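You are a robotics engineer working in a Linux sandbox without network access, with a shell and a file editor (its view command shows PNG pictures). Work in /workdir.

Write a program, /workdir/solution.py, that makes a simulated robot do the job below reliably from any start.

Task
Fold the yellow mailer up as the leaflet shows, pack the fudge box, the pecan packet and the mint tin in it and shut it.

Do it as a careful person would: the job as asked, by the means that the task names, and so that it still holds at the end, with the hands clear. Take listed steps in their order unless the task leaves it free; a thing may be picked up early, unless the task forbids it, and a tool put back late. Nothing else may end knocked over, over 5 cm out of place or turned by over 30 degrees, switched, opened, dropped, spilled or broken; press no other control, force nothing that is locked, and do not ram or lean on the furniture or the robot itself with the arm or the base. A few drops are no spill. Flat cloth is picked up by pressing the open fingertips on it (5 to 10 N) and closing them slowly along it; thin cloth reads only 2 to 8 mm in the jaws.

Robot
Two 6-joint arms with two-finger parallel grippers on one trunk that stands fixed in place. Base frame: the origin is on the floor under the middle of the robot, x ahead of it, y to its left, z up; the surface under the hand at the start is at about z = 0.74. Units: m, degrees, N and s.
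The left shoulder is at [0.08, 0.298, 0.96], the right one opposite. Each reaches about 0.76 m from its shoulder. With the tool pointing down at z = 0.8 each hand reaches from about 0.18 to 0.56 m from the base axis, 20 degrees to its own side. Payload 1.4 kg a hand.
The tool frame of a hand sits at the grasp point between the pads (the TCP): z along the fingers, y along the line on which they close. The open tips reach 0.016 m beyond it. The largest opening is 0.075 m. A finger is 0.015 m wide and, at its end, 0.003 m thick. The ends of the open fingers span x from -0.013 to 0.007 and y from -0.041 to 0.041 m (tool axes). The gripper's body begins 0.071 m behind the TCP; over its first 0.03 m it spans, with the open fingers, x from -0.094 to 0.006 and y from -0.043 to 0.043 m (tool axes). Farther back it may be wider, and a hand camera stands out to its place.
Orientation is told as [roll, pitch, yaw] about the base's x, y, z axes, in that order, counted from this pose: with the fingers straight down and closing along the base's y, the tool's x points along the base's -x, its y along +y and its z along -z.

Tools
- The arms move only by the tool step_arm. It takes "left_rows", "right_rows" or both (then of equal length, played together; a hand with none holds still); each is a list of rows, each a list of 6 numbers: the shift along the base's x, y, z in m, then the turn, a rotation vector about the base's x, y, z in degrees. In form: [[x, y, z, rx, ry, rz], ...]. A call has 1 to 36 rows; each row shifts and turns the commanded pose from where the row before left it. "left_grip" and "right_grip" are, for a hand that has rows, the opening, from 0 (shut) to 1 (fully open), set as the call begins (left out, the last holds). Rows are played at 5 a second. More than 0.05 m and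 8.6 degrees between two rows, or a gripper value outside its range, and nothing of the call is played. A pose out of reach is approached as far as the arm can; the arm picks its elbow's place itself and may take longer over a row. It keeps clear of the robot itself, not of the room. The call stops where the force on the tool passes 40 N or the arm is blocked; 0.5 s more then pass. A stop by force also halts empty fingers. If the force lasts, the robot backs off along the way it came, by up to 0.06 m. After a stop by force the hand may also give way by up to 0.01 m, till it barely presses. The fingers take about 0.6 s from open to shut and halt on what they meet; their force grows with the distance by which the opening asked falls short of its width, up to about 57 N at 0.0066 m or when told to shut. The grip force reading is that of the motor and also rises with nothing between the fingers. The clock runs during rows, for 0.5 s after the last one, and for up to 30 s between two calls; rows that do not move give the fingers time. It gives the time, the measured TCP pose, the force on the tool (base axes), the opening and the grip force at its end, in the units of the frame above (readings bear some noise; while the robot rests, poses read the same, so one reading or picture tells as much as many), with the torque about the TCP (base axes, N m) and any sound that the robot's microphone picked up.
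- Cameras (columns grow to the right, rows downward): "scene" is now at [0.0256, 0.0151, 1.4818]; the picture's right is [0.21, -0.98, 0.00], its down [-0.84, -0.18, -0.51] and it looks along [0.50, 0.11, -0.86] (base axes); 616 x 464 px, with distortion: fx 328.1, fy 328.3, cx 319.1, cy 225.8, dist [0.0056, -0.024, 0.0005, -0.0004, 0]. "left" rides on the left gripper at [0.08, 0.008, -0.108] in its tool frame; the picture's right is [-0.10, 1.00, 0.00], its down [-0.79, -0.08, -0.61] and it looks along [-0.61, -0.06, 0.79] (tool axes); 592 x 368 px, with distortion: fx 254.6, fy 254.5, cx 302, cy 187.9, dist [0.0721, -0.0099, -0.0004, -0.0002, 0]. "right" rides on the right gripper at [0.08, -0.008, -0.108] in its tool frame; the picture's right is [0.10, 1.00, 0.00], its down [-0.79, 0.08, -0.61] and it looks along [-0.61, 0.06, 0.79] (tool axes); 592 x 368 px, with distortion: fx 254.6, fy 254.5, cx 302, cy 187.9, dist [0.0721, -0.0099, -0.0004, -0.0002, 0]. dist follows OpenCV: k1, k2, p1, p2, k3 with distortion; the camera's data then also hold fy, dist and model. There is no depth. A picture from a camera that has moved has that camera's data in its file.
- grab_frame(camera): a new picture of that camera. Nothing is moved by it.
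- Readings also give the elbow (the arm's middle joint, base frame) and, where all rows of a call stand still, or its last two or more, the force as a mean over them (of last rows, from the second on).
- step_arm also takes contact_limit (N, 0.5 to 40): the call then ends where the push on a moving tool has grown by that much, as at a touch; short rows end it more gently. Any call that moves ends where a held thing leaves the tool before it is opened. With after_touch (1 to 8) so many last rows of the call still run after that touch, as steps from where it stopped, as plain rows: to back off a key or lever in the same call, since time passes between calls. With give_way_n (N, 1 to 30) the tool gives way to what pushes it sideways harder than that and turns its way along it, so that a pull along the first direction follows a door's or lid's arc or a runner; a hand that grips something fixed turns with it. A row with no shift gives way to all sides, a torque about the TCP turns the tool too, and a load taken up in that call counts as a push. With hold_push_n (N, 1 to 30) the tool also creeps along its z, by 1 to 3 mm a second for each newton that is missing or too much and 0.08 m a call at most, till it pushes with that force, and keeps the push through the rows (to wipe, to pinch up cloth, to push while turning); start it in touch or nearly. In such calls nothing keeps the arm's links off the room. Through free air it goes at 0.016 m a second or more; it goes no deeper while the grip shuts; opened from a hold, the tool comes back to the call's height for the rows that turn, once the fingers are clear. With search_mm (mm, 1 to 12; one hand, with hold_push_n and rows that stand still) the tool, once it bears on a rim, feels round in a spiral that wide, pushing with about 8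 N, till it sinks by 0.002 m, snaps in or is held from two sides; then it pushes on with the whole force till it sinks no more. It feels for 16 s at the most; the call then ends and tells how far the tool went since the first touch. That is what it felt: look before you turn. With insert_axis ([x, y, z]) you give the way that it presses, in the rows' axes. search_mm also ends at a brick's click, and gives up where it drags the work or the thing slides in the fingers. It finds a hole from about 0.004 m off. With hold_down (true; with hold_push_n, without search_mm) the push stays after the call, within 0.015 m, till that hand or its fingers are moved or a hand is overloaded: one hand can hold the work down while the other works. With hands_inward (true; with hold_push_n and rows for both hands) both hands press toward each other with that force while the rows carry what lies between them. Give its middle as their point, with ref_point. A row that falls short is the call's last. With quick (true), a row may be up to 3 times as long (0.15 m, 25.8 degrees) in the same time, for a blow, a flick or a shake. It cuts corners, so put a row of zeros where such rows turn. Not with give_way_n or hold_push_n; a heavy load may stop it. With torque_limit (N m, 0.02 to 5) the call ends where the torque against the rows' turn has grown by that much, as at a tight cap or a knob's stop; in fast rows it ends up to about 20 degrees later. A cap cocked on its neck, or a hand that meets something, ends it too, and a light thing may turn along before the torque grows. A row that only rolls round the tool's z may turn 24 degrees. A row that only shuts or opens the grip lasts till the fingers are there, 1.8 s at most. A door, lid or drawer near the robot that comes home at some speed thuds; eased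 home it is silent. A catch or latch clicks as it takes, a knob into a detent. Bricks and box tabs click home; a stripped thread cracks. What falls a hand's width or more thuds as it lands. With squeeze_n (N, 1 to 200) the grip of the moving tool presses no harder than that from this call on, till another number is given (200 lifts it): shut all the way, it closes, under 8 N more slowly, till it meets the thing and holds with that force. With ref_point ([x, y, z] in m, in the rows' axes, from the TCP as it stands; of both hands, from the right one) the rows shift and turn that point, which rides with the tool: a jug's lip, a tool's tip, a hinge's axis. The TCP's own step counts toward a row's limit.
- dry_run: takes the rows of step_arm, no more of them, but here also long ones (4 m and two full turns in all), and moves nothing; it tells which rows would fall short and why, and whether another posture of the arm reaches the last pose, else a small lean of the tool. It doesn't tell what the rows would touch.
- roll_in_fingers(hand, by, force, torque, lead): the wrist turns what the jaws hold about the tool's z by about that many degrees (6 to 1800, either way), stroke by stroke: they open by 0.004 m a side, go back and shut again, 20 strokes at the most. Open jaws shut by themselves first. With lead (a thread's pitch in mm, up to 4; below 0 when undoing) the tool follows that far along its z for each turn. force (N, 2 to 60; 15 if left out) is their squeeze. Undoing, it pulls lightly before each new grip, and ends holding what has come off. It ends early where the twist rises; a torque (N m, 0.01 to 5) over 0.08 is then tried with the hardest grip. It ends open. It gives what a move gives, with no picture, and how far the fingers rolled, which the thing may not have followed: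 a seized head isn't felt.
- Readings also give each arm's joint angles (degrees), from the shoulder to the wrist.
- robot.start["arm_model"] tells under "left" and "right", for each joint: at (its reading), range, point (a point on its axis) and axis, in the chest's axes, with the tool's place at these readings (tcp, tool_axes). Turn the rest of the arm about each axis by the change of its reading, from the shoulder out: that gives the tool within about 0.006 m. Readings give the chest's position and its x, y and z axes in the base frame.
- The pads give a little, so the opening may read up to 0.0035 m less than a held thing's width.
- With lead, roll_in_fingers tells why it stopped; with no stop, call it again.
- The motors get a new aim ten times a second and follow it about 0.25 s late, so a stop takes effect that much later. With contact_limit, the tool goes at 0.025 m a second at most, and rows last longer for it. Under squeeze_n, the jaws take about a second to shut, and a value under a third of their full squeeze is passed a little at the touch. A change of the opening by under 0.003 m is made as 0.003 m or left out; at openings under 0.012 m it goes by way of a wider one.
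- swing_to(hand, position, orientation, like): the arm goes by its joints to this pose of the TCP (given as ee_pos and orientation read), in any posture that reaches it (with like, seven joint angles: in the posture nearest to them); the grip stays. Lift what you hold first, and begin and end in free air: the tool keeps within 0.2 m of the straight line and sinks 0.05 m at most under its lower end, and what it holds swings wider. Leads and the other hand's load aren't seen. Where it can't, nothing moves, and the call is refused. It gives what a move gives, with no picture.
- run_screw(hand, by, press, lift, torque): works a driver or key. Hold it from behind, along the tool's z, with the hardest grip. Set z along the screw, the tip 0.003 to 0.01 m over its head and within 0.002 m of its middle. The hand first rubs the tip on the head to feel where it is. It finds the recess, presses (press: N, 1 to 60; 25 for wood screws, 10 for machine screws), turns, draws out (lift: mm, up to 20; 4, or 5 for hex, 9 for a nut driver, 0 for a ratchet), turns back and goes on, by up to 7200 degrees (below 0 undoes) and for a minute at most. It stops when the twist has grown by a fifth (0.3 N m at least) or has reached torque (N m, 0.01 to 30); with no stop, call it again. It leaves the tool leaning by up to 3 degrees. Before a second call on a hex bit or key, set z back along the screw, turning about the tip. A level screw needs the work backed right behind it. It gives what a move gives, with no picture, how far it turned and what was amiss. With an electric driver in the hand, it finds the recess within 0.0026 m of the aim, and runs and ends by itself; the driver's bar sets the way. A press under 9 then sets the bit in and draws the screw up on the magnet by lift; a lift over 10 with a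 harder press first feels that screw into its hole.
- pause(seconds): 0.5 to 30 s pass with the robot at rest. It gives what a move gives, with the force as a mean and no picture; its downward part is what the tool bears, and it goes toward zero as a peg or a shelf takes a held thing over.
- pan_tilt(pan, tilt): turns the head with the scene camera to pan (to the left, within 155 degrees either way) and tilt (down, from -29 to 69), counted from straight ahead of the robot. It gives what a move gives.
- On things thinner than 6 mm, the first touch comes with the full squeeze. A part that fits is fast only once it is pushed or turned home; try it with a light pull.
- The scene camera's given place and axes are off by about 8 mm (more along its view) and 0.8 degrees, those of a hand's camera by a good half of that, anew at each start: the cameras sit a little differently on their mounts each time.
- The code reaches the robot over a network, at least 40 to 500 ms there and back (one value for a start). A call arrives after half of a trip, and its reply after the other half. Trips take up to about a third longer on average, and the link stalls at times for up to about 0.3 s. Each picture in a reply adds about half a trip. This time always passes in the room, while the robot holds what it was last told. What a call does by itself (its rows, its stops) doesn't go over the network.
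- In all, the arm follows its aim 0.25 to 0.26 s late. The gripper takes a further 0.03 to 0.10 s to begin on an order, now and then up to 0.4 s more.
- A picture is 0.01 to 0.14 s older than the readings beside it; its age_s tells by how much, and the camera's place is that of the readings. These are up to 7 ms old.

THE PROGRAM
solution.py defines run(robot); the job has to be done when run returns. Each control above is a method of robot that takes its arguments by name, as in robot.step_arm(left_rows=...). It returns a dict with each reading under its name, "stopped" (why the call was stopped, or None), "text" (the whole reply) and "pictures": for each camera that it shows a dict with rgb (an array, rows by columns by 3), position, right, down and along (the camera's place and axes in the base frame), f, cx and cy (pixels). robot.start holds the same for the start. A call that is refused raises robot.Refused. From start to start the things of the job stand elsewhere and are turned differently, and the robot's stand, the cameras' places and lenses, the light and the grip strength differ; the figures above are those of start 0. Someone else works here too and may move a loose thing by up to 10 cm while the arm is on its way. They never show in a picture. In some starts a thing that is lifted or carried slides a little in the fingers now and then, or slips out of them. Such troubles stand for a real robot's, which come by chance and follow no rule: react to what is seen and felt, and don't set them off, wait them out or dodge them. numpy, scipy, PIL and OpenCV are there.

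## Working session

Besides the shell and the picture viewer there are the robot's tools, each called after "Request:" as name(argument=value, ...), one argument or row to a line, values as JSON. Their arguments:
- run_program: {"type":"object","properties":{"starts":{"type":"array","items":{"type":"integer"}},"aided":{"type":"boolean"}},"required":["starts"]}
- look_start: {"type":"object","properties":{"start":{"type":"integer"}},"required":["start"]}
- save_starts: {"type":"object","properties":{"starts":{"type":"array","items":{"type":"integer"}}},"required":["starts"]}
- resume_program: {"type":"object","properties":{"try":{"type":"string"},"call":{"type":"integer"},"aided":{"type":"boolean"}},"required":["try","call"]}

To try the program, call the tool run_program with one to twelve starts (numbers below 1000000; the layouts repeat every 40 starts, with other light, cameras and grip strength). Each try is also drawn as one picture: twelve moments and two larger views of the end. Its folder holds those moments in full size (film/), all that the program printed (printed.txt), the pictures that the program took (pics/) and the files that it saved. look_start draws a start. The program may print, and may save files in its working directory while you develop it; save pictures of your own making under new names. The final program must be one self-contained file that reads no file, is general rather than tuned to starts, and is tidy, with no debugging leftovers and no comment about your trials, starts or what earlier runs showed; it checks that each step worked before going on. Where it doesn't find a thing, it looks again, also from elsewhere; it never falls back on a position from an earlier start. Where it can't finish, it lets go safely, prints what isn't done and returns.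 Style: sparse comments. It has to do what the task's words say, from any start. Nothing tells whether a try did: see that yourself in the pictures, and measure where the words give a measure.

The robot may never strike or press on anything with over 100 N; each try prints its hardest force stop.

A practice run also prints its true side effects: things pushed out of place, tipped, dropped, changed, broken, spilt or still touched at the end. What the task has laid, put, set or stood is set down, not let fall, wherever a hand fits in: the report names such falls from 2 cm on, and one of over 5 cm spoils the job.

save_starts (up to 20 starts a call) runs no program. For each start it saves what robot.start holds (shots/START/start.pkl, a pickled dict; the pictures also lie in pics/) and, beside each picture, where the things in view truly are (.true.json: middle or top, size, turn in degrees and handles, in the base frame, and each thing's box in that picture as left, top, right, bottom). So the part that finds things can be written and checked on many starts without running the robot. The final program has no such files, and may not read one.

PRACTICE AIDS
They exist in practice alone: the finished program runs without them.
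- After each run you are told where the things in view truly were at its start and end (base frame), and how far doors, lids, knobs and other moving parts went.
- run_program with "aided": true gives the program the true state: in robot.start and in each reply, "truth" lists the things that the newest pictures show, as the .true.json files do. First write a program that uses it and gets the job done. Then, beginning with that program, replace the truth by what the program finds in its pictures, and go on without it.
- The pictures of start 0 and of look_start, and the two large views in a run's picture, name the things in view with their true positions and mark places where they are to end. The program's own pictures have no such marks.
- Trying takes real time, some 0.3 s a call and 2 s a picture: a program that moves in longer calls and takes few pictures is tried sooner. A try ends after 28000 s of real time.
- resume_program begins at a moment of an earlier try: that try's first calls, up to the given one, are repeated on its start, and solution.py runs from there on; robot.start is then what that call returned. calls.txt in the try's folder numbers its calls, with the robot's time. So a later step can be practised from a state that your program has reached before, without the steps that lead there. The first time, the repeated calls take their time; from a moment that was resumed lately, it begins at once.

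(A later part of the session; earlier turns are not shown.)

Request:
run_program(
  starts=[1008,1039,1025,1011,1014,1004,1005,1006,1012,1017,1020,1022],
)

```text
start 1008: the program ran to its end; ended at 989 s after 533 calls; force stops 0; side effects: none; picture: runs/119_start1008/film.png
truly, at the start (base frame, m): yellow mailer middle [0.411, 0.033, 0.741], turned 174.0 degrees; fudge box middle [0.244, 0.453, 0.749], turned -79.0 degrees; yellow mailer inside top [0.41, 0.029, 0.743], turned 174.0 degrees; pecan packet middle [0.563, 0.25, 0.748], turned -90.0 degrees; mint tin middle [0.238, -0.258, 0.748], turned 81.0 degrees; yellow mailer right back ear middle [0.288, -0.04, 0.741], turned to 0.0 degrees (shut 90.0, open 0.0); yellow mailer right outer wall middle [0.286, 0.046, 0.741], turned to -0.0 degrees (shut 90.0, open 0.0); yellow mailer right wall top middle [0.25, 0.05, 0.741], turned to 0.0 degrees (shut 90.0, open 0.0); yellow mailer right lid wing middle [0.287, -0.126, 0.741], turned to 0.0 degrees (shut 90.0, open 0.0); yellow mailer right inner wall middle [0.215, 0.054, 0.741], turned to 0.0 degrees (shut 90.0, open 0.0); yellow mailer right front ear middle [0.307, 0.13, 0.741], turned to -0.0 degrees (shut 90.0, open 0.0); yellow mailer back wall middle [0.401, -0.054, 0.741], turned to -0.0 degrees (shut 90.0, open 0.0); yellow mailer lid middle [0.392, -0.138, 0.741], turned to -0.0 degrees (shut 90.0, open 0.0); yellow mailer front wall middle [0.42, 0.118, 0.741], turned to 0.0 degrees (shut 90.0, open 0.0); yellow mailer tuck flap middle [0.383, -0.219, 0.741], turned to -0.0 degrees (shut 90.0, open 0.0); yellow mailer left back ear middle [0.515, -0.064, 0.741], turned to 0.0 degrees (shut 90.0, open 0.0)
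truly, at the end (base frame, m): yellow mailer middle [0.436, 0.001, 0.741], turned -88.0 degrees; pecan packet middle [0.438, 0.0, 0.769], turned -179.0 degrees; mint tin middle [0.446, 0.008, 0.786], turned 2.0 degrees
truly, parts that move: yellow mailer right back ear turns from 90 (shut) to 0 (open) degrees: 0 at the start, -11.8 to 145.1 on the way, 89.5 at the end; yellow mailer right outer wall turns from 90 (shut) to 0 (open) degrees: -0 at the start, -2.7 to 90.4 on the way, 89.6 at the end; yellow mailer right wall top turns from 90 (shut) to 0 (open) degrees: 0 at the start, -3.5 to 99.1 on the way, 92.6 at the end; yellow mailer right lid wing turns from 90 (shut) to 0 (open) degrees: 0 at the start, 0 to 94.9 on the way, 89.1 at the end; yellow mailer right inner wall turns from 90 (shut) to 0 (open) degrees: 0 at the start, 0 to 109.4 on the way, 86.7 at the end; yellow mailer right front ear turns from 90 (shut) to 0 (open) degrees: -0 at the start, -7.9 to 149.2 on the way, 89.5 at the end; yellow mailer back wall turns from 90 (shut) to 0 (open) degrees: -0 at the start, -0.2 to 140.1 on the way, 91 at the end; yellow mailer lid turns from 90 (shut) to 0 (open) degrees: -0 at the start, -1.4 to 91.5 on the way, 91.5 at the end
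The mailer is folded, packed and shut.

start 1039: the program ran to its end; ended at 1019 s after 569 calls; force stops 0; side effects: none; picture: runs/119_start1039/film.png
truly, at the start (base frame, m): yellow mailer middle [0.47, 0.007, 0.741], turned 86.0 degrees; fudge box middle [0.301, 0.305, 0.749], turned 177.0 degrees; yellow mailer inside top [0.466, 0.008, 0.743], turned 86.0 degrees; pecan packet middle [0.19, 0.206, 0.748], turned 65.0 degrees; mint tin middle [0.257, -0.201, 0.748], turned 100.0 degrees; yellow mailer left lid wing middle [0.292, -0.087, 0.741], turned to 0.0 degrees (shut 90.0, open 0.0); yellow mailer right back ear middle [0.393, 0.126, 0.741], turned to 0.0 degrees (shut 90.0, open 0.0); yellow mailer lid middle [0.299, 0.019, 0.741], turned to -0.0 degrees (shut 90.0, open 0.0); yellow mailer right lid wing middle [0.306, 0.124, 0.741], turned to 0.0 degrees (shut 90.0, open 0.0); yellow mailer tuck flap middle [0.218, 0.024, 0.741], turned to -0.0 degrees (shut 90.0, open 0.0); yellow mailer left back ear middle [0.378, -0.101, 0.741], turned to 0.0 degrees (shut 90.0, open 0.0); yellow mailer right wall top middle [0.481, 0.169, 0.741], turned to 0.0 degrees (shut 90.0, open 0.0); yellow mailer back wall middle [0.384, 0.013, 0.741], turned to -0.0 degrees (shut 90.0, open 0.0); yellow mailer right inner wall middle [0.483, 0.204, 0.741], turned to 0.0 degrees (shut 90.0, open 0.0); yellow mailer right outer wall middle [0.478, 0.133, 0.741], turned to -0.0 degrees (shut 90.0, open 0.0); yellow mailer left outer wall middle [0.462, -0.118, 0.741], turned to -0.0 degrees (shut 90.0, open 0.0)
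truly, at the end (base frame, m): yellow mailer middle [0.446, -0.006, 0.741], turned -88.0 degrees; pecan packet middle [0.445, -0.006, 0.769], turned 1.0 degrees
truly, parts that move: yellow mailer left lid wing turns from 90 (shut) to 0 (open) degrees: 0 at the start, -19.5 to 97.8 on the way, 89.1 at the end; yellow mailer right back ear turns from 90 (shut) to 0 (open) degrees: 0 at the start, -4.9 to 144.3 on the way, 89.5 at the end; yellow mailer lid turns from 90 (shut) to 0 (open) degrees: -0 at the start, -2 to 91.5 on the way, 91.5 at the end; yellow mailer right lid wing turns from 90 (shut) to 0 (open) degrees: 0 at the start, 0 to 95.7 on the way, 89 at the end; yellow mailer tuck flap turns from 90 (shut) to 0 (open) degrees: -0 at the start, -0 to 118.1 on the way, 88.1 at the end; yellow mailer left back ear turns from 90 (shut) to 0 (open) degrees: 0 at the start, -4.6 to 144.1 on the way, 89.5 at the end; yellow mailer right wall top turns from 90 (shut) to 0 (open) degrees: 0 at the start, -3.6 to 99.2 on the way, 92.6 at the end; yellow mailer back wall turns from 90 (shut) to 0 (open) degrees: -0 at the start, -0.2 to 139.7 on the way, 91 at the end
The mailer is folded, packed and shut.

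start 1025: the program ran to its end; ended at 1086 s after 584 calls; force stops 0; side effects: none; picture: runs/119_start1025/film.png
truly, at the start (base frame, m): yellow mailer middle [0.452, -0.044, 0.741], turned -116.0 degrees; fudge box middle [0.579, 0.346, 0.749], turned 100.0 degrees; yellow mailer inside top [0.455, -0.046, 0.743], turned -116.0 degrees; pecan packet middle [0.707, 0.111, 0.748], turned -92.0 degrees; mint tin middle [0.705, -0.29, 0.748], turned 50.0 degrees; yellow mailer right outer wall middle [0.396, -0.157, 0.741], turned to -0.0 degrees (shut 90.0, open 0.0); yellow mailer right wall top middle [0.38, -0.189, 0.741], turned to 0.0 degrees (shut 90.0, open 0.0); yellow mailer right front ear middle [0.325, -0.108, 0.741], turned to -0.0 degrees (shut 90.0, open 0.0); yellow mailer right inner wall middle [0.364, -0.221, 0.741], turned to 0.0 degrees (shut 90.0, open 0.0); yellow mailer left front ear middle [0.426, 0.095, 0.741], turned to -0.0 degrees (shut 90.0, open 0.0); yellow mailer right back ear middle [0.477, -0.184, 0.741], turned to 0.0 degrees (shut 90.0, open 0.0); yellow mailer front wall middle [0.374, -0.006, 0.741], turned to 0.0 degrees (shut 90.0, open 0.0); yellow mailer left wall top middle [0.524, 0.101, 0.741], turned to 0.0 degrees (shut 90.0, open 0.0); yellow mailer left outer wall middle [0.508, 0.068, 0.741], turned to -0.0 degrees (shut 90.0, open 0.0); yellow mailer left inner wall middle [0.539, 0.132, 0.741], turned to 0.0 degrees (shut 90.0, open 0.0); yellow mailer back wall middle [0.529, -0.083, 0.741], turned to -0.0 degrees (shut 90.0, open 0.0)
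truly, at the end (base frame, m): yellow mailer middle [0.446, -0.008, 0.741], turned -90.0 degrees; pecan packet middle [0.454, -0.013, 0.769], turned 178.0 degrees
truly, parts that move: yellow mailer right outer wall turns from 90 (shut) to 0 (open) degrees: -0 at the start, -2.2 to 90.5 on the way, 89.6 at the end; yellow mailer right wall top turns from 90 (shut) to 0 (open) degrees: 0 at the start, -3.6 to 99.1 on the way, 92.8 at the end; yellow mailer right front ear turns from 90 (shut) to 0 (open) degrees: -0 at the start, -6.6 to 157.7 on the way, 89.5 at the end; yellow mailer right inner wall turns from 90 (shut) to 0 (open) degrees: 0 at the start, 0 to 106.2 on the way, 86.6 at the end; yellow mailer left front ear turns from 90 (shut) to 0 (open) degrees: -0 at the start, -14.5 to 150.5 on the way, 89.5 at the end; yellow mailer right back ear turns from 90 (shut) to 0 (open) degrees: 0 at the start, -5.7 to 144 on the way, 89.5 at the end; yellow mailer front wall turns from 90 (shut) to 0 (open) degrees: 0 at the start, -0.5 to 140.7 on the way, 89.3 at the end; yellow mailer left wall top turns from 90 (shut) to 0 (open) degrees: 0 at the start, -3.2 to 99.2 on the way, 92.2 at the end
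The mailer is folded, packed and shut.

start 1011: the program ran to its end; ended at 1099 s after 557 calls; force stops 0; side effects: none; picture: runs/119_start1011/film.png
truly, at the start (base frame, m): yellow mailer middle [0.362, -0.248, 0.741], turned -30.0 degrees; fudge box middle [0.251, 0.009, 0.749], turned -111.0 degrees; yellow mailer inside top [0.364, -0.245, 0.743], turned -30.0 degrees; pecan packet middle [0.229, 0.19, 0.748], turned -83.0 degrees; mint tin middle [0.195, -0.486, 0.748], turned 102.0 degrees; yellow mailer left back ear middle [0.306, -0.117, 0.741], turned to 0.0 degrees (shut 90.0, open 0.0); yellow mailer left lid wing middle [0.356, -0.047, 0.741], turned to 0.0 degrees (shut 90.0, open 0.0); yellow mailer left inner wall middle [0.191, -0.149, 0.741], turned to 0.0 degrees (shut 90.0, open 0.0); yellow mailer left wall top middle [0.222, -0.167, 0.741], turned to 0.0 degrees (shut 90.0, open 0.0); yellow mailer left outer wall middle [0.253, -0.185, 0.741], turned to -0.0 degrees (shut 90.0, open 0.0); yellow mailer front wall middle [0.318, -0.323, 0.741], turned to 0.0 degrees (shut 90.0, open 0.0); yellow mailer back wall middle [0.405, -0.173, 0.741], turned to -0.0 degrees (shut 90.0, open 0.0); yellow mailer lid middle [0.448, -0.1, 0.741], turned to -0.0 degrees (shut 90.0, open 0.0); yellow mailer left front ear middle [0.22, -0.265, 0.741], turned to -0.0 degrees (shut 90.0, open 0.0); yellow mailer tuck flap middle [0.488, -0.029, 0.741], turned to -0.0 degrees (shut 90.0, open 0.0); yellow mailer right front ear middle [0.417, -0.379, 0.741], turned to -0.0 degrees (shut 90.0, open 0.0)
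truly, at the end (base frame, m): yellow mailer middle [0.442, -0.005, 0.741], turned -88.0 degrees; pecan packet middle [0.449, -0.01, 0.769], turned 1.0 degrees
truly, parts that move: yellow mailer left back ear turns from 90 (shut) to 0 (open) degrees: 0 at the start, -5.3 to 147.1 on the way, 89.5 at the end; yellow mailer left lid wing turns from 90 (shut) to 0 (open) degrees: 0 at the start, 0 to 100.6 on the way, 89.1 at the end; yellow mailer left inner wall turns from 90 (shut) to 0 (open) degrees: 0 at the start, -0.7 to 110.8 on the way, 86.8 at the end; yellow mailer left wall top turns from 90 (shut) to 0 (open) degrees: 0 at the start, -3.5 to 99.2 on the way, 92.6 at the end; yellow mailer left outer wall turns from 90 (shut) to 0 (open) degrees: -0 at the start, -2.2 to 90.5 on the way, 89.6 at the end; yellow mailer front wall turns from 90 (shut) to 0 (open) degrees: 0 at the start, 0 to 140.8 on the way, 89.3 at the end; yellow mailer back wall turns from 90 (shut) to 0 (open) degrees: -0 at the start, -0.1 to 140.3 on the way, 91 at the end; yellow mailer lid turns from 90 (shut) to 0 (open) degrees: -0 at the start, -1.2 to 91.5 on the way, 91.5 at the end
The mailer is folded, packed and shut.

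start 1014: the program ran to its end; ended at 1158 s after 593 calls; force stops 0; side effects: none; picture: runs/119_start1014/film.png
truly, at the start (base frame, m): yellow mailer middle [0.306, -0.138, 0.741], turned -100.0 degrees; fudge box middle [0.286, 0.324, 0.749], turned -148.0 degrees; yellow mailer inside top [0.31, -0.138, 0.743], turned -100.0 degrees; pecan packet middle [0.505, 0.129, 0.748], turned 16.0 degrees; mint tin middle [0.493, -0.42, 0.748], turned -90.0 degrees; yellow mailer right outer wall middle [0.284, -0.261, 0.741], turned to -0.0 degrees (shut 90.0, open 0.0); yellow mailer right back ear middle [0.37, -0.265, 0.741], turned to 0.0 degrees (shut 90.0, open 0.0); yellow mailer right wall top middle [0.278, -0.297, 0.741], turned to 0.0 degrees (shut 90.0, open 0.0); yellow mailer back wall middle [0.392, -0.153, 0.741], turned to -0.0 degrees (shut 90.0, open 0.0); yellow mailer right inner wall middle [0.271, -0.331, 0.741], turned to 0.0 degrees (shut 90.0, open 0.0); yellow mailer right front ear middle [0.202, -0.234, 0.741], turned to -0.0 degrees (shut 90.0, open 0.0); yellow mailer right lid wing middle [0.456, -0.272, 0.741], turned to 0.0 degrees (shut 90.0, open 0.0); yellow mailer front wall middle [0.222, -0.122, 0.741], turned to 0.0 degrees (shut 90.0, open 0.0); yellow mailer lid middle [0.475, -0.168, 0.741], turned to -0.0 degrees (shut 90.0, open 0.0); yellow mailer left back ear middle [0.411, -0.041, 0.741], turned to 0.0 degrees (shut 90.0, open 0.0); yellow mailer left outer wall middle [0.329, -0.014, 0.741], turned to -0.0 degrees (shut 90.0, open 0.0)
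truly, at the end (base frame, m): yellow mailer middle [0.445, 0.006, 0.741], turned -86.0 degrees; pecan packet middle [0.452, 0.006, 0.769], turned 4.0 degrees
truly, parts that move: yellow mailer right outer wall turns from 90 (shut) to 0 (open) degrees: -0 at the start, -2.2 to 90.4 on the way, 89.6 at the end; yellow mailer right back ear turns from 90 (shut) to 0 (open) degrees: 0 at the start, -5.1 to 143.5 on the way, 90 at the end; yellow mailer right wall top turns from 90 (shut) to 0 (open) degrees: 0 at the start, -3.1 to 99.1 on the way, 92.8 at the end; yellow mailer back wall turns from 90 (shut) to 0 (open) degrees: -0 at the start, -0.4 to 139.8 on the way, 91 at the end; yellow mailer right inner wall turns from 90 (shut) to 0 (open) degrees: 0 at the start, 0 to 104.9 on the way, 86.4 at the end; yellow mailer right front ear turns from 90 (shut) to 0 (open) degrees: -0 at the start, -5.6 to 153.5 on the way, 89.5 at the end; yellow mailer right lid wing turns from 90 (shut) to 0 (open) degrees: 0 at the start, -30.4 to 92.5 on the way, 89.1 at the end; yellow mailer front wall turns from 90 (shut) to 0 (open) degrees: 0 at the start, -0.2 to 140.7 on the way, 89.3 at the end
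The mailer is folded, packed and shut.

start 1004: the program ran to its end; ended at 986 s after 553 calls; force stops 0; side effects: none; picture: runs/119_start1004/film.png
truly, at the start (base frame, m): yellow mailer middle [0.398, 0.005, 0.741], turned -167.0 degrees; fudge box middle [0.494, 0.411, 0.749], turned 131.0 degrees; yellow mailer inside top [0.399, 0.001, 0.743], turned -167.0 degrees; pecan packet middle [0.478, 0.261, 0.748], turned -143.0 degrees; mint tin middle [0.238, -0.207, 0.748], turned -129.0 degrees; yellow mailer right back ear middle [0.306, -0.103, 0.741], turned to 0.0 degrees (shut 90.0, open 0.0); yellow mailer right outer wall middle [0.275, -0.022, 0.741], turned to -0.0 degrees (shut 90.0, open 0.0); yellow mailer right wall top middle [0.24, -0.03, 0.741], turned to 0.0 degrees (shut 90.0, open 0.0); yellow mailer back wall middle [0.417, -0.079, 0.741], turned to -0.0 degrees (shut 90.0, open 0.0); yellow mailer right lid wing middle [0.332, -0.185, 0.741], turned to 0.0 degrees (shut 90.0, open 0.0); yellow mailer right inner wall middle [0.206, -0.038, 0.741], turned to 0.0 degrees (shut 90.0, open 0.0); yellow mailer lid middle [0.435, -0.162, 0.741], turned to -0.0 degrees (shut 90.0, open 0.0); yellow mailer right front ear middle [0.268, 0.063, 0.741], turned to -0.0 degrees (shut 90.0, open 0.0); yellow mailer front wall middle [0.379, 0.089, 0.741], turned to 0.0 degrees (shut 90.0, open 0.0); yellow mailer left back ear middle [0.528, -0.053, 0.741], turned to 0.0 degrees (shut 90.0, open 0.0); yellow mailer tuck flap middle [0.453, -0.241, 0.741], turned to -0.0 degrees (shut 90.0, open 0.0)
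truly, at the end (base frame, m): yellow mailer middle [0.436, -0.008, 0.741], turned -88.0 degrees; pecan packet middle [0.442, -0.012, 0.769], turned -179.0 degrees
truly, parts that move: yellow mailer right back ear turns from 90 (shut) to 0 (open) degrees: 0 at the start, -5.1 to 145.8 on the way, 89.5 at the end; yellow mailer right outer wall turns from 90 (shut) to 0 (open) degrees: -0 at the start, -2.2 to 90.4 on the way, 89.6 at the end; yellow mailer right wall top turns from 90 (shut) to 0 (open) degrees: 0 at the start, -2.3 to 98.8 on the way, 92.8 at the end; yellow mailer back wall turns from 90 (shut) to 0 (open) degrees: -0 at the start, -0.2 to 140 on the way, 91 at the end; yellow mailer right lid wing turns from 90 (shut) to 0 (open) degrees: 0 at the start, -0.5 to 95.2 on the way, 89.1 at the end; yellow mailer right inner wall turns from 90 (shut) to 0 (open) degrees: 0 at the start, 0 to 106.6 on the way, 86.6 at the end; yellow mailer lid turns from 90 (shut) to 0 (open) degrees: -0 at the start, -0.4 to 91.5 on the way, 91.5 at the end; yellow mailer right front ear turns from 90 (shut) to 0 (open) degrees: -0 at the start, -5.7 to 147.6 on the way, 89.5 at the end
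The mailer is folded, packed and shut.

start 1005: the program ran to its end; ended at 1163 s after 665 calls; force stops 0; side effects: none; picture: runs/119_start1005/film.png
truly, at the start (base frame, m): yellow mailer middle [0.342, -0.091, 0.741], turned -89.0 degrees; fudge box middle [0.292, 0.199, 0.749], turned 75.0 degrees; yellow mailer inside top [0.346, -0.091, 0.743], turned -89.0 degrees; pecan packet middle [0.491, 0.238, 0.748], turned -126.0 degrees; mint tin middle [0.584, -0.305, 0.748], turned 133.0 degrees; yellow mailer right front ear middle [0.259, -0.206, 0.741], turned to -0.0 degrees (shut 90.0, open 0.0); yellow mailer front wall middle [0.255, -0.093, 0.741], turned to 0.0 degrees (shut 90.0, open 0.0); yellow mailer right outer wall middle [0.345, -0.217, 0.741], turned to -0.0 degrees (shut 90.0, open 0.0); yellow mailer right wall top middle [0.345, -0.253, 0.741], turned to 0.0 degrees (shut 90.0, open 0.0); yellow mailer right back ear middle [0.429, -0.202, 0.741], turned to 0.0 degrees (shut 90.0, open 0.0); yellow mailer right inner wall middle [0.346, -0.288, 0.741], turned to 0.0 degrees (shut 90.0, open 0.0); yellow mailer back wall middle [0.428, -0.089, 0.741], turned to -0.0 degrees (shut 90.0, open 0.0); yellow mailer left front ear middle [0.254, 0.021, 0.741], turned to -0.0 degrees (shut 90.0, open 0.0); yellow mailer left outer wall middle [0.339, 0.035, 0.741], turned to -0.0 degrees (shut 90.0, open 0.0); yellow mailer left back ear middle [0.424, 0.025, 0.741], turned to 0.0 degrees (shut 90.0, open 0.0); yellow mailer right lid wing middle [0.515, -0.193, 0.741], turned to 0.0 degrees (shut 90.0, open 0.0)
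truly, at the end (base frame, m): yellow mailer middle [0.428, 0.009, 0.741], turned -81.0 degrees; pecan packet middle [0.429, 0.007, 0.769], turned -172.0 degrees; yellow mailer left wall top middle [0.413, 0.098, 0.806], turned to 92.3 degrees (shut 90.0, open 0.0)
truly, parts that move: yellow mailer right front ear turns from 90 (shut) to 0 (open) degrees: -0 at the start, -17.8 to 152.1 on the way, 89.5 at the end; yellow mailer front wall turns from 90 (shut) to 0 (open) degrees: 0 at the start, -0.4 to 140.1 on the way, 89.3 at the end; yellow mailer right outer wall turns from 90 (shut) to 0 (open) degrees: -0 at the start, -1.1 to 90.4 on the way, 89.6 at the end; yellow mailer right wall top turns from 90 (shut) to 0 (open) degrees: 0 at the start, -3.1 to 99.1 on the way, 91.3 at the end; yellow mailer right back ear turns from 90 (shut) to 0 (open) degrees: 0 at the start, -4.6 to 145.2 on the way, 89.5 at the end; yellow mailer right inner wall turns from 90 (shut) to 0 (open) degrees: 0 at the start, 0 to 111.9 on the way, 87.9 at the end; yellow mailer back wall turns from 90 (shut) to 0 (open) degrees: -0 at the start, -0.2 to 139.5 on the way, 91 at the end; yellow mailer left front ear turns from 90 (shut) to 0 (open) degrees: -0 at the start, -5.1 to 147.9 on the way, 89.5 at the end
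The mailer is folded, packed and shut.

start 1006: the program ran to its end; ended at 1080 s after 587 calls; force stops 0; side effects: none; picture: runs/119_start1006/film.png
truly, at the start (base frame, m): yellow mailer middle [0.335, 0.0, 0.741], turned -86.0 degrees; fudge box middle [0.413, 0.23, 0.749], turned 84.0 degrees; yellow mailer inside top [0.339, 0.0, 0.743], turned -86.0 degrees; pecan packet middle [0.581, 0.24, 0.748], turned -137.0 degrees; mint tin middle [0.415, -0.377, 0.748], turned -81.0 degrees; yellow mailer right outer wall middle [0.343, -0.126, 0.741], turned to -0.0 degrees (shut 90.0, open 0.0); yellow mailer left inner wall middle [0.323, 0.197, 0.741], turned to 0.0 degrees (shut 90.0, open 0.0); yellow mailer right front ear middle [0.258, -0.119, 0.741], turned to -0.0 degrees (shut 90.0, open 0.0); yellow mailer right wall top middle [0.346, -0.162, 0.741], turned to 0.0 degrees (shut 90.0, open 0.0); yellow mailer left wall top middle [0.325, 0.161, 0.741], turned to 0.0 degrees (shut 90.0, open 0.0); yellow mailer left outer wall middle [0.328, 0.126, 0.741], turned to -0.0 degrees (shut 90.0, open 0.0); yellow mailer left back ear middle [0.413, 0.119, 0.741], turned to 0.0 degrees (shut 90.0, open 0.0); yellow mailer right back ear middle [0.427, -0.108, 0.741], turned to 0.0 degrees (shut 90.0, open 0.0); yellow mailer right inner wall middle [0.348, -0.197, 0.741], turned to 0.0 degrees (shut 90.0, open 0.0); yellow mailer front wall middle [0.249, -0.006, 0.741], turned to 0.0 degrees (shut 90.0, open 0.0); yellow mailer back wall middle [0.422, 0.005, 0.741], turned to -0.0 degrees (shut 90.0, open 0.0)
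truly, at the end (base frame, m): yellow mailer middle [0.439, 0.011, 0.741], turned -82.0 degrees; pecan packet middle [0.446, 0.003, 0.769], turned -171.0 degrees
truly, parts that move: yellow mailer right outer wall turns from 90 (shut) to 0 (open) degrees: -0 at the start, -1.8 to 90.4 on the way, 89.6 at the end; yellow mailer left inner wall turns from 90 (shut) to 0 (open) degrees: 0 at the start, 0 to 111.3 on the way, 86.4 at the end; yellow mailer right front ear turns from 90 (shut) to 0 (open) degrees: -0 at the start, -5.3 to 150.7 on the way, 89.5 at the end; yellow mailer right wall top turns from 90 (shut) to 0 (open) degrees: 0 at the start, -3.4 to 99.3 on the way, 92.7 at the end; yellow mailer left wall top turns from 90 (shut) to 0 (open) degrees: 0 at the start, -3.5 to 99.3 on the way, 92.9 at the end; yellow mailer left outer wall turns from 90 (shut) to 0 (open) degrees: -0 at the start, -0.1 to 90.4 on the way, 89.6 at the end; yellow mailer left back ear turns from 90 (shut) to 0 (open) degrees: 0 at the start, -5.6 to 143.5 on the way, 89.5 at the end; yellow mailer right back ear turns from 90 (shut) to 0 (open) degrees: 0 at the start, -4.9 to 146.9 on the way, 89.5 at the end
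The mailer is folded, packed and shut.

start 1012: the program ran to its end; ended at 1009 s after 576 calls; force stops 0; side effects: none; picture: runs/119_start1012/film.png
truly, at the start (base frame, m): yellow mailer middle [0.456, -0.019, 0.741], turned 115.0 degrees; fudge box middle [0.388, 0.23, 0.749], turned -168.0 degrees; yellow mailer inside top [0.452, -0.021, 0.743], turned 115.0 degrees; pecan packet middle [0.508, 0.281, 0.748], turned 82.0 degrees; mint tin middle [0.414, -0.343, 0.748], turned -47.0 degrees; yellow mailer right inner wall middle [0.372, 0.16, 0.741], turned to 0.0 degrees (shut 90.0, open 0.0); yellow mailer right wall top middle [0.387, 0.128, 0.741], turned to 0.0 degrees (shut 90.0, open 0.0); yellow mailer right outer wall middle [0.402, 0.095, 0.741], turned to -0.0 degrees (shut 90.0, open 0.0); yellow mailer right back ear middle [0.33, 0.048, 0.741], turned to 0.0 degrees (shut 90.0, open 0.0); yellow mailer right front ear middle [0.485, 0.12, 0.741], turned to -0.0 degrees (shut 90.0, open 0.0); yellow mailer lid middle [0.3, -0.091, 0.741], turned to -0.0 degrees (shut 90.0, open 0.0); yellow mailer tuck flap middle [0.227, -0.126, 0.741], turned to -0.0 degrees (shut 90.0, open 0.0); yellow mailer right lid wing middle [0.255, 0.005, 0.741], turned to 0.0 degrees (shut 90.0, open 0.0); yellow mailer back wall middle [0.377, -0.056, 0.741], turned to -0.0 degrees (shut 90.0, open 0.0); yellow mailer left lid wing middle [0.345, -0.187, 0.741], turned to 0.0 degrees (shut 90.0, open 0.0); yellow mailer front wall middle [0.534, 0.017, 0.741], turned to 0.0 degrees (shut 90.0, open 0.0)
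truly, at the end (base frame, m): yellow mailer middle [0.44, -0.006, 0.741], turned -85.0 degrees; pecan packet middle [0.445, -0.013, 0.769], turned -177.0 degrees
truly, parts that move: yellow mailer right inner wall turns from 90 (shut) to 0 (open) degrees: 0 at the start, 0 to 111.2 on the way, 86.4 at the end; yellow mailer right wall top turns from 90 (shut) to 0 (open) degrees: 0 at the start, -3 to 99.1 on the way, 92.8 at the end; yellow mailer right outer wall turns from 90 (shut) to 0 (open) degrees: -0 at the start, -2.8 to 90.4 on the way, 89.6 at the end; yellow mailer right back ear turns from 90 (shut) to 0 (open) degrees: 0 at the start, -5 to 144.6 on the way, 90 at the end; yellow mailer right front ear turns from 90 (shut) to 0 (open) degrees: -0 at the start, -16.9 to 152.4 on the way, 89.5 at the end; yellow mailer lid turns from 90 (shut) to 0 (open) degrees: -0 at the start, -1.8 to 91.5 on the way, 91.5 at the end; yellow mailer tuck flap turns from 90 (shut) to 0 (open) degrees: -0 at the start, -0 to 114.9 on the way, 88.1 at the end; yellow mailer right lid wing turns from 90 (shut) to 0 (open) degrees: 0 at the start, 0 to 94.9 on the way, 89.1 at the end
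The mailer is folded, packed and shut.

start 1017: the program ran to its end; ended at 889 s after 524 calls; force stops 0; side effects: none; picture: runs/119_start1017/film.png
truly, at the start (base frame, m): yellow mailer middle [0.423, 0.134, 0.741], turned 55.0 degrees; fudge box middle [0.287, 0.399, 0.749], turned 51.0 degrees; yellow mailer inside top [0.42, 0.137, 0.743], turned 55.0 degrees; pecan packet middle [0.479, 0.461, 0.748], turned -28.0 degrees; mint tin middle [0.343, -0.254, 0.748], turned 67.0 degrees; yellow mailer right lid wing middle [0.344, 0.32, 0.741], turned to 0.0 degrees (shut 90.0, open 0.0); yellow mailer left inner wall middle [0.31, -0.027, 0.741], turned to 0.0 degrees (shut 90.0, open 0.0); yellow mailer left wall top middle [0.33, 0.002, 0.741], turned to 0.0 degrees (shut 90.0, open 0.0); yellow mailer left back ear middle [0.288, 0.09, 0.741], turned to 0.0 degrees (shut 90.0, open 0.0); yellow mailer left outer wall middle [0.351, 0.031, 0.741], turned to -0.0 degrees (shut 90.0, open 0.0); yellow mailer lid middle [0.283, 0.233, 0.741], turned to -0.0 degrees (shut 90.0, open 0.0); yellow mailer right back ear middle [0.419, 0.276, 0.741], turned to 0.0 degrees (shut 90.0, open 0.0); yellow mailer back wall middle [0.352, 0.184, 0.741], turned to -0.0 degrees (shut 90.0, open 0.0); yellow mailer tuck flap middle [0.217, 0.28, 0.741], turned to -0.0 degrees (shut 90.0, open 0.0); yellow mailer left lid wing middle [0.222, 0.147, 0.741], turned to 0.0 degrees (shut 90.0, open 0.0); yellow mailer left front ear middle [0.427, -0.008, 0.741], turned to -0.0 degrees (shut 90.0, open 0.0)
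truly, at the end (base frame, m): yellow mailer middle [0.448, 0.004, 0.741], turned -90.0 degrees; fudge box middle [0.448, 0.005, 0.752], turned -1.0 degrees; yellow mailer inside top [0.452, 0.004, 0.743], turned -90.0 degrees; pecan packet middle [0.385, 0.24, 0.748], turned 20.0 degrees; mint tin middle [0.444, 0.006, 0.769], turned 0.0 degrees
truly, parts that move: yellow mailer right lid wing turns from 90 (shut) to 0 (open) degrees: 0 at the start, -4.6 to 0.4 on the way, -1.2 at the end; yellow mailer left inner wall turns from 90 (shut) to 0 (open) degrees: 0 at the start, 0 to 111.1 on the way, 90.7 at the end; yellow mailer left wall top turns from 90 (shut) to 0 (open) degrees: 0 at the start, -3.8 to 98.7 on the way, 88.6 at the end; yellow mailer left back ear turns from 90 (shut) to 0 (open) degrees: 0 at the start, -5.2 to 146.5 on the way, 90 at the end; yellow mailer left outer wall turns from 90 (shut) to 0 (open) degrees: -0 at the start, -0.1 to 90.4 on the way, 89.6 at the end; yellow mailer lid turns from 90 (shut) to 0 (open) degrees: -0 at the start, -3.7 to 0.5 on the way, -1.4 at the end; yellow mailer right back ear turns from 90 (shut) to 0 (open) degrees: 0 at the start, -5.2 to 148.2 on the way, 90 at the end; yellow mailer back wall turns from 90 (shut) to 0 (open) degrees: -0 at the start, -0.4 to 140 on the way, 89.9 at the end
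Stopped: the mint tin is not in sight. Not done: pack the mint tin, fold the wings in, tuck the flap in and shut the lid.

start 1020: the program ran to its end; ended at 979 s after 517 calls; force stops 0; side effects: none; picture: runs/119_start1020/film.png
truly, at the start (base frame, m): yellow mailer middle [0.458, 0.163, 0.741], turned -161.0 degrees; fudge box middle [0.411, 0.481, 0.749], turned -149.0 degrees; yellow mailer inside top [0.46, 0.159, 0.743], turned -161.0 degrees; pecan packet middle [0.285, 0.364, 0.748], turned 79.0 degrees; mint tin middle [0.375, -0.236, 0.748], turned -43.0 degrees; yellow mailer right inner wall middle [0.272, 0.098, 0.741], turned to 0.0 degrees (shut 90.0, open 0.0); yellow mailer right front ear middle [0.323, 0.206, 0.741], turned to -0.0 degrees (shut 90.0, open 0.0); yellow mailer right wall top middle [0.305, 0.11, 0.741], turned to 0.0 degrees (shut 90.0, open 0.0); yellow mailer right back ear middle [0.378, 0.045, 0.741], turned to 0.0 degrees (shut 90.0, open 0.0); yellow mailer right outer wall middle [0.339, 0.122, 0.741], turned to -0.0 degrees (shut 90.0, open 0.0); yellow mailer right lid wing middle [0.414, -0.034, 0.741], turned to 0.0 degrees (shut 90.0, open 0.0); yellow mailer front wall middle [0.43, 0.244, 0.741], turned to 0.0 degrees (shut 90.0, open 0.0); yellow mailer back wall middle [0.486, 0.081, 0.741], turned to -0.0 degrees (shut 90.0, open 0.0); yellow mailer lid middle [0.514, 0.0, 0.741], turned to -0.0 degrees (shut 90.0, open 0.0); yellow mailer left front ear middle [0.538, 0.28, 0.741], turned to -0.0 degrees (shut 90.0, open 0.0); yellow mailer tuck flap middle [0.54, -0.076, 0.741], turned to -0.0 degrees (shut 90.0, open 0.0)
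truly, at the end (base frame, m): yellow mailer middle [0.443, 0.009, 0.741], turned -85.0 degrees; pecan packet middle [0.45, 0.007, 0.769], turned 6.0 degrees
truly, parts that move: yellow mailer right inner wall turns from 90 (shut) to 0 (open) degrees: 0 at the start, -0.1 to 111.2 on the way, 86.5 at the end; yellow mailer right front ear turns from 90 (shut) to 0 (open) degrees: -0 at the start, -7.3 to 147.1 on the way, 89.5 at the end; yellow mailer right wall top turns from 90 (shut) to 0 (open) degrees: 0 at the start, -1.7 to 99.4 on the way, 92.7 at the end; yellow mailer right back ear turns from 90 (shut) to 0 (open) degrees: 0 at the start, -9 to 145.2 on the way, 89.5 at the end; yellow mailer right outer wall turns from 90 (shut) to 0 (open) degrees: -0 at the start, -1.6 to 90.4 on the way, 89.6 at the end; yellow mailer right lid wing turns from 90 (shut) to 0 (open) degrees: 0 at the start, 0 to 95.8 on the way, 89 at the end; yellow mailer front wall turns from 90 (shut) to 0 (open) degrees: 0 at the start, 0 to 140.7 on the way, 89.2 at the end; yellow mailer back wall turns from 90 (shut) to 0 (open) degrees: -0 at the start, -0.1 to 140.1 on the way, 91.2 at the end
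The mailer is folded, packed and shut.

start 1022: the program ran to its end; ended at 1033 s after 555 calls; force stops 0; side effects: none; picture: runs/119_start1022/film.png
truly, at the start (base frame, m): yellow mailer middle [0.468, 0.041, 0.741], turned 73.0 degrees; fudge box middle [0.351, 0.493, 0.749], turned 165.0 degrees; yellow mailer inside top [0.464, 0.043, 0.743], turned 73.0 degrees; pecan packet middle [0.475, 0.373, 0.748], turned -1.0 degrees; mint tin middle [0.269, -0.122, 0.748], turned 152.0 degrees; yellow mailer left lid wing middle [0.273, -0.01, 0.741], turned to 0.0 degrees (shut 90.0, open 0.0); yellow mailer left back ear middle [0.353, -0.043, 0.741], turned to 0.0 degrees (shut 90.0, open 0.0); yellow mailer lid middle [0.303, 0.092, 0.741], turned to -0.0 degrees (shut 90.0, open 0.0); yellow mailer tuck flap middle [0.226, 0.115, 0.741], turned to -0.0 degrees (shut 90.0, open 0.0); yellow mailer back wall middle [0.385, 0.067, 0.741], turned to -0.0 degrees (shut 90.0, open 0.0); yellow mailer left outer wall middle [0.431, -0.079, 0.741], turned to -0.0 degrees (shut 90.0, open 0.0); yellow mailer left wall top middle [0.42, -0.113, 0.741], turned to 0.0 degrees (shut 90.0, open 0.0); yellow mailer left inner wall middle [0.41, -0.147, 0.741], turned to 0.0 degrees (shut 90.0, open 0.0); yellow mailer right lid wing middle [0.334, 0.193, 0.741], turned to 0.0 degrees (shut 90.0, open 0.0); yellow mailer right back ear middle [0.419, 0.175, 0.741], turned to 0.0 degrees (shut 90.0, open 0.0); yellow mailer left front ear middle [0.516, -0.092, 0.741], turned to -0.0 degrees (shut 90.0, open 0.0)
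truly, at the end (base frame, m): yellow mailer middle [0.438, 0.0, 0.741], turned -87.0 degrees; pecan packet middle [0.443, -0.002, 0.769], turned 3.0 degrees
truly, parts that move: yellow mailer left lid wing turns from 90 (shut) to 0 (open) degrees: 0 at the start, -1.7 to 100.2 on the way, 89.1 at the end; yellow mailer left back ear turns from 90 (shut) to 0 (open) degrees: 0 at the start, -5 to 143.9 on the way, 89.5 at the end; yellow mailer lid turns from 90 (shut) to 0 (open) degrees: -0 at the start, -1.9 to 91.5 on the way, 91.5 at the end; yellow mailer tuck flap turns from 90 (shut) to 0 (open) degrees: -0 at the start, -0 to 115.7 on the way, 88.1 at the end; yellow mailer back wall turns from 90 (shut) to 0 (open) degrees: -0 at the start, -0.2 to 139.8 on the way, 91 at the end; yellow mailer left outer wall turns from 90 (shut) to 0 (open) degrees: -0 at the start, -0.3 to 90.4 on the way, 89.6 at the end; yellow mailer left wall top turns from 90 (shut) to 0 (open) degrees: 0 at the start, -3.1 to 98.4 on the way, 91.7 at the end; yellow mailer left inner wall turns from 90 (shut) to 0 (open) degrees: 0 at the start, 0 to 111.4 on the way, 87.7 at the end
The mailer is folded, packed and shut.
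```

```bash
cd /workdir; ls runs/119_start1017/ runs/119_start1017/pics | grep -v json | tail -62 | head -30 | tr '\n' ' '; grep -nE "grab_frame|left the" runs/119_start1017/calls.txt | tail -52 | head -24 | cut -c1-120
```

```text
203_scene.png 210_scene.png 217_scene.png 230_scene.png 232_scene.png 238_scene.png 254_scene.png 261_scene.png 268_scene.png 275_scene.png 285_scene.png 296_scene.png 327_scene.png 337_scene.png 374_scene.png 382_scene.png 383_scene.png 384_scene.png 388_left.png 395_scene.png 403_scene.png 404_scene.png 405_scene.png 406_scene.png 410_left.png 417_scene.png 425_scene.png 426_scene.png 427_scene.png 428_scene.png 258:258 480.7 s grab_frame
269:269 500.9 s grab_frame
299:299 551.9 s grab_frame
309:309 567.6 s grab_frame
345:345 630.2 s grab_frame
353:353 642.3 s grab_frame
354:354 642.5 s grab_frame
355:355 642.8 s grab_frame
359:359 647.2 s grab_frame
366:366 657.9 s grab_frame
374:374 674.6 s grab_frame
375:375 674.8 s grab_frame
376:376 675.1 s grab_frame
377:377 675.3 s grab_frame
381:381 680.0 s grab_frame
388:388 690.4 s grab_frame
396:396 704.9 s grab_frame
397:397 705.1 s grab_frame
398:398 705.4 s grab_frame
399:399 705.7 s grab_frame
403:403 710.5 s grab_frame
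410:410 721.5 s grab_frame
418:418 737.6 s grab_frame
419:419 737.9 s grab_frame
```

```bash
cd /workdir; ls runs/119_start1017/ runs/119_start1017/pics | tail -60; grep -n "def packed" -A40 solution.py; grep -n "def spot" -A50 solution.py
```

```text
447_scene.json
447_scene.png
448_scene.json
448_scene.png
450_scene.json
450_scene.png
451_scene.json
451_scene.png
452_scene.json
452_scene.png
456_right.json
456_right.png
462_scene.json
462_scene.png
463_scene.json
463_scene.png
475_scene.json
475_scene.png
476_scene.json
476_scene.png
479_left.json
479_left.png
483_right.json
483_right.png
487_left.json
487_left.png
491_right.json
491_right.png
495_left.json
495_left.png
499_right.json
499_right.png
502_scene.json
502_scene.png
503_scene.json
503_scene.png
504_scene.json
504_scene.png
508_left.json
508_left.png
514_scene.json
514_scene.png
515_scene.json
515_scene.png
527_scene.json
527_scene.png
528_scene.json
528_scene.png
531_left.json
531_left.png
535_right.json
535_right.png
539_left.json
539_left.png
543_right.json
543_right.png
547_left.json
547_left.png
551_right.json
551_right.png
1548:    def packed(self, name, floor):
1549-        view = self.look('scene')
1550-        fit = find_item(view, name, self.t, (26, 60), range(0, 180, 10), 2, TABLE + MM * floor)
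1551-        centre = view.grid(self.point(LEFT, 0, 8, 0), 15, 3, TABLE + MM * (floor + ITEMS[name][2]))[1]
1552-        return fit[0] > .2 and (view.sample(view.share, centre) < .42).mean() > .25
1553-
1554-    def lay_in(self, name, floor):
1555-        self.spot(name)
1556-        if not self.plan_grasp(name, [LEAN]) or self.clearance(self.items[name][0]) < 0:
1557-            self.park(name)
1558-            self.spot(name)
1559-        plan = self.plan_grasp(name, [LEAN])
1560-        if not plan:
1561-            raise Trouble(f'the {name} does not lie as it should')
1562-        hand, aim = plan[0], (105 - ITEMS[name][0]) / 4
1563-        self.pick(name, *plan)
1564-        self.locate()
1565-
1566-        def at(x, y, z):
1567-            return grasp(self.point(hand, x, y, z), self.yaw() - 90, LEAN)
1568-        self.play({hand: self.glide(hand, *at(240, -20, 32))})
1569-        self.move(hand, at(170, -20, 38), at(150, -20, 82), at(20, -20, 82), at(0, -5, 82))
1570-        for y in (aim, aim + 8, aim - 8):
1571-            self.move(hand, (*at(0, y, 78), 0 * Z), step=.01, hold=1)
1572-            if self.set_down(hand, name, self.point(hand, 0, 13, floor), self.yaw() - 90, LEAN):
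1573-                break
1574-        else:
1575-            raise Trouble(f'the {name} does not come down')
1576-        self.move(hand, at(0, 0, floor + 30), at(0, -20, 90), at(160, -30, 110), step=.025)
1577-        self.away(hand)
1578-
1579-    def pack(self, name, floor):
1580-        """Lays an item into the box, on what lies there, with its underside so many mm above the table."""
1581-        if not self.packed(name, floor):
1582-            self.centre()
1583-            self.lay_in(name, floor)
1584-            self.locate()
1585-            if not self.packed(name, floor):
1586-                raise Trouble(f'the {name} is not in the box')
1587-        del self.items[name]
1588-
1426:    def spot(self, *names):
1427-        """Where these items lie on the table: the middle of the underside and the turn."""
1428-        found = {}
1429-        for view in self.views():
1430-            for name in set(names) - set(found):
1431-                _, middle, yaw = find_item(view, name, (.47, 0), (340, 620), range(0, 180, 12), 3)
1432-                fits = {other: find_item(view, other, middle, 6, yaw + np.arange(-10, 11, 2), 1) for other in ITEMS}
1433-                if fits[name][0] >= max(1.15, *[fit[0] for fit in fits.values()]):
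1434-                    found[name] = fits[name][1:]
1435-            if len(found) == len(names):
1436-                self.items.update(found)
1437-                return
1438-        raise Trouble(f'the {min(set(names) - set(found))} is not in sight')
1439-
1440-    def grasp_room(self, hand, middle, yaw, lean):
1441-        tip, R = grasp(middle, yaw, lean)
1442-        return self.arm[hand].margin([(tip, R), (tip + .035 * Z, R), (tip - .06 * R[:, 2] + .02 * Z, R)])
1443-
1444-    def gap(self, name, place):
1445-        return min([np.linalg.norm(middle - place) for other, (middle, _) in self.items.items() if other != name], default=1)
1446-
1447-    def plan_grasp(self, name, leans):
1448-        middle, yaw = self.items[name]
1449-        if self.gap(name, middle) < .085:
1450-            return None
1451-        hands = HANDS if middle[1] > 0 else HANDS[::-1]
1452-        for need in (10, 8 if LEAN in leans else 3):
1453-            for hand in hands[:1 + (abs(middle[1]) < .1)]:
1454-                for lean in leans:
1455-                    room, best = max((self.grasp_room(hand, middle, a, lean), a) for a in (yaw, yaw + 180))
1456-                    if room > need and (name, lean) not in self.shunned:
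1457-                        return hand, best, lean
1458-
1459-    def pick(self, name, hand, yaw, lean):
1460-        middle = self.items[name][0]
1461-        tip, R = grasp(middle, yaw, lean)
1462-        self.hover(hand, tip, R, .075, .02 * Z - .06 * R[:, 2])
1463-        self.move(hand, (None,))
1464-        score, middle, yaw = find_item(self.look(hand), name, middle, 20, yaw + np.arange(-24, 25, 2), 1)
1465-        if score < 1:
1466-            raise Moved(f'the {name} is not where it was')
1467-        tip, R = grasp(middle, yaw, lean)
1468-        self.follow(hand, [(tip - gap * R[:, 2], R, 0 * Z) for gap in (.04, .03, .022, 0)])
1469-        self.move(hand, (None,), grip=0, squeeze_n=15, hold=6)
1470-        self.check_load(hand, name)
1471-        self.loaded = True
1472-        self.move(hand, (tip + .032 * Z,), step=.02)
1473-
1474-    def check_load(self, hand, name):
1475-        if abs(self.width(hand) - MM * ITEMS[name][1]) > .006:
1476-            raise Trouble(f'the {name} is not in the fingers')
```

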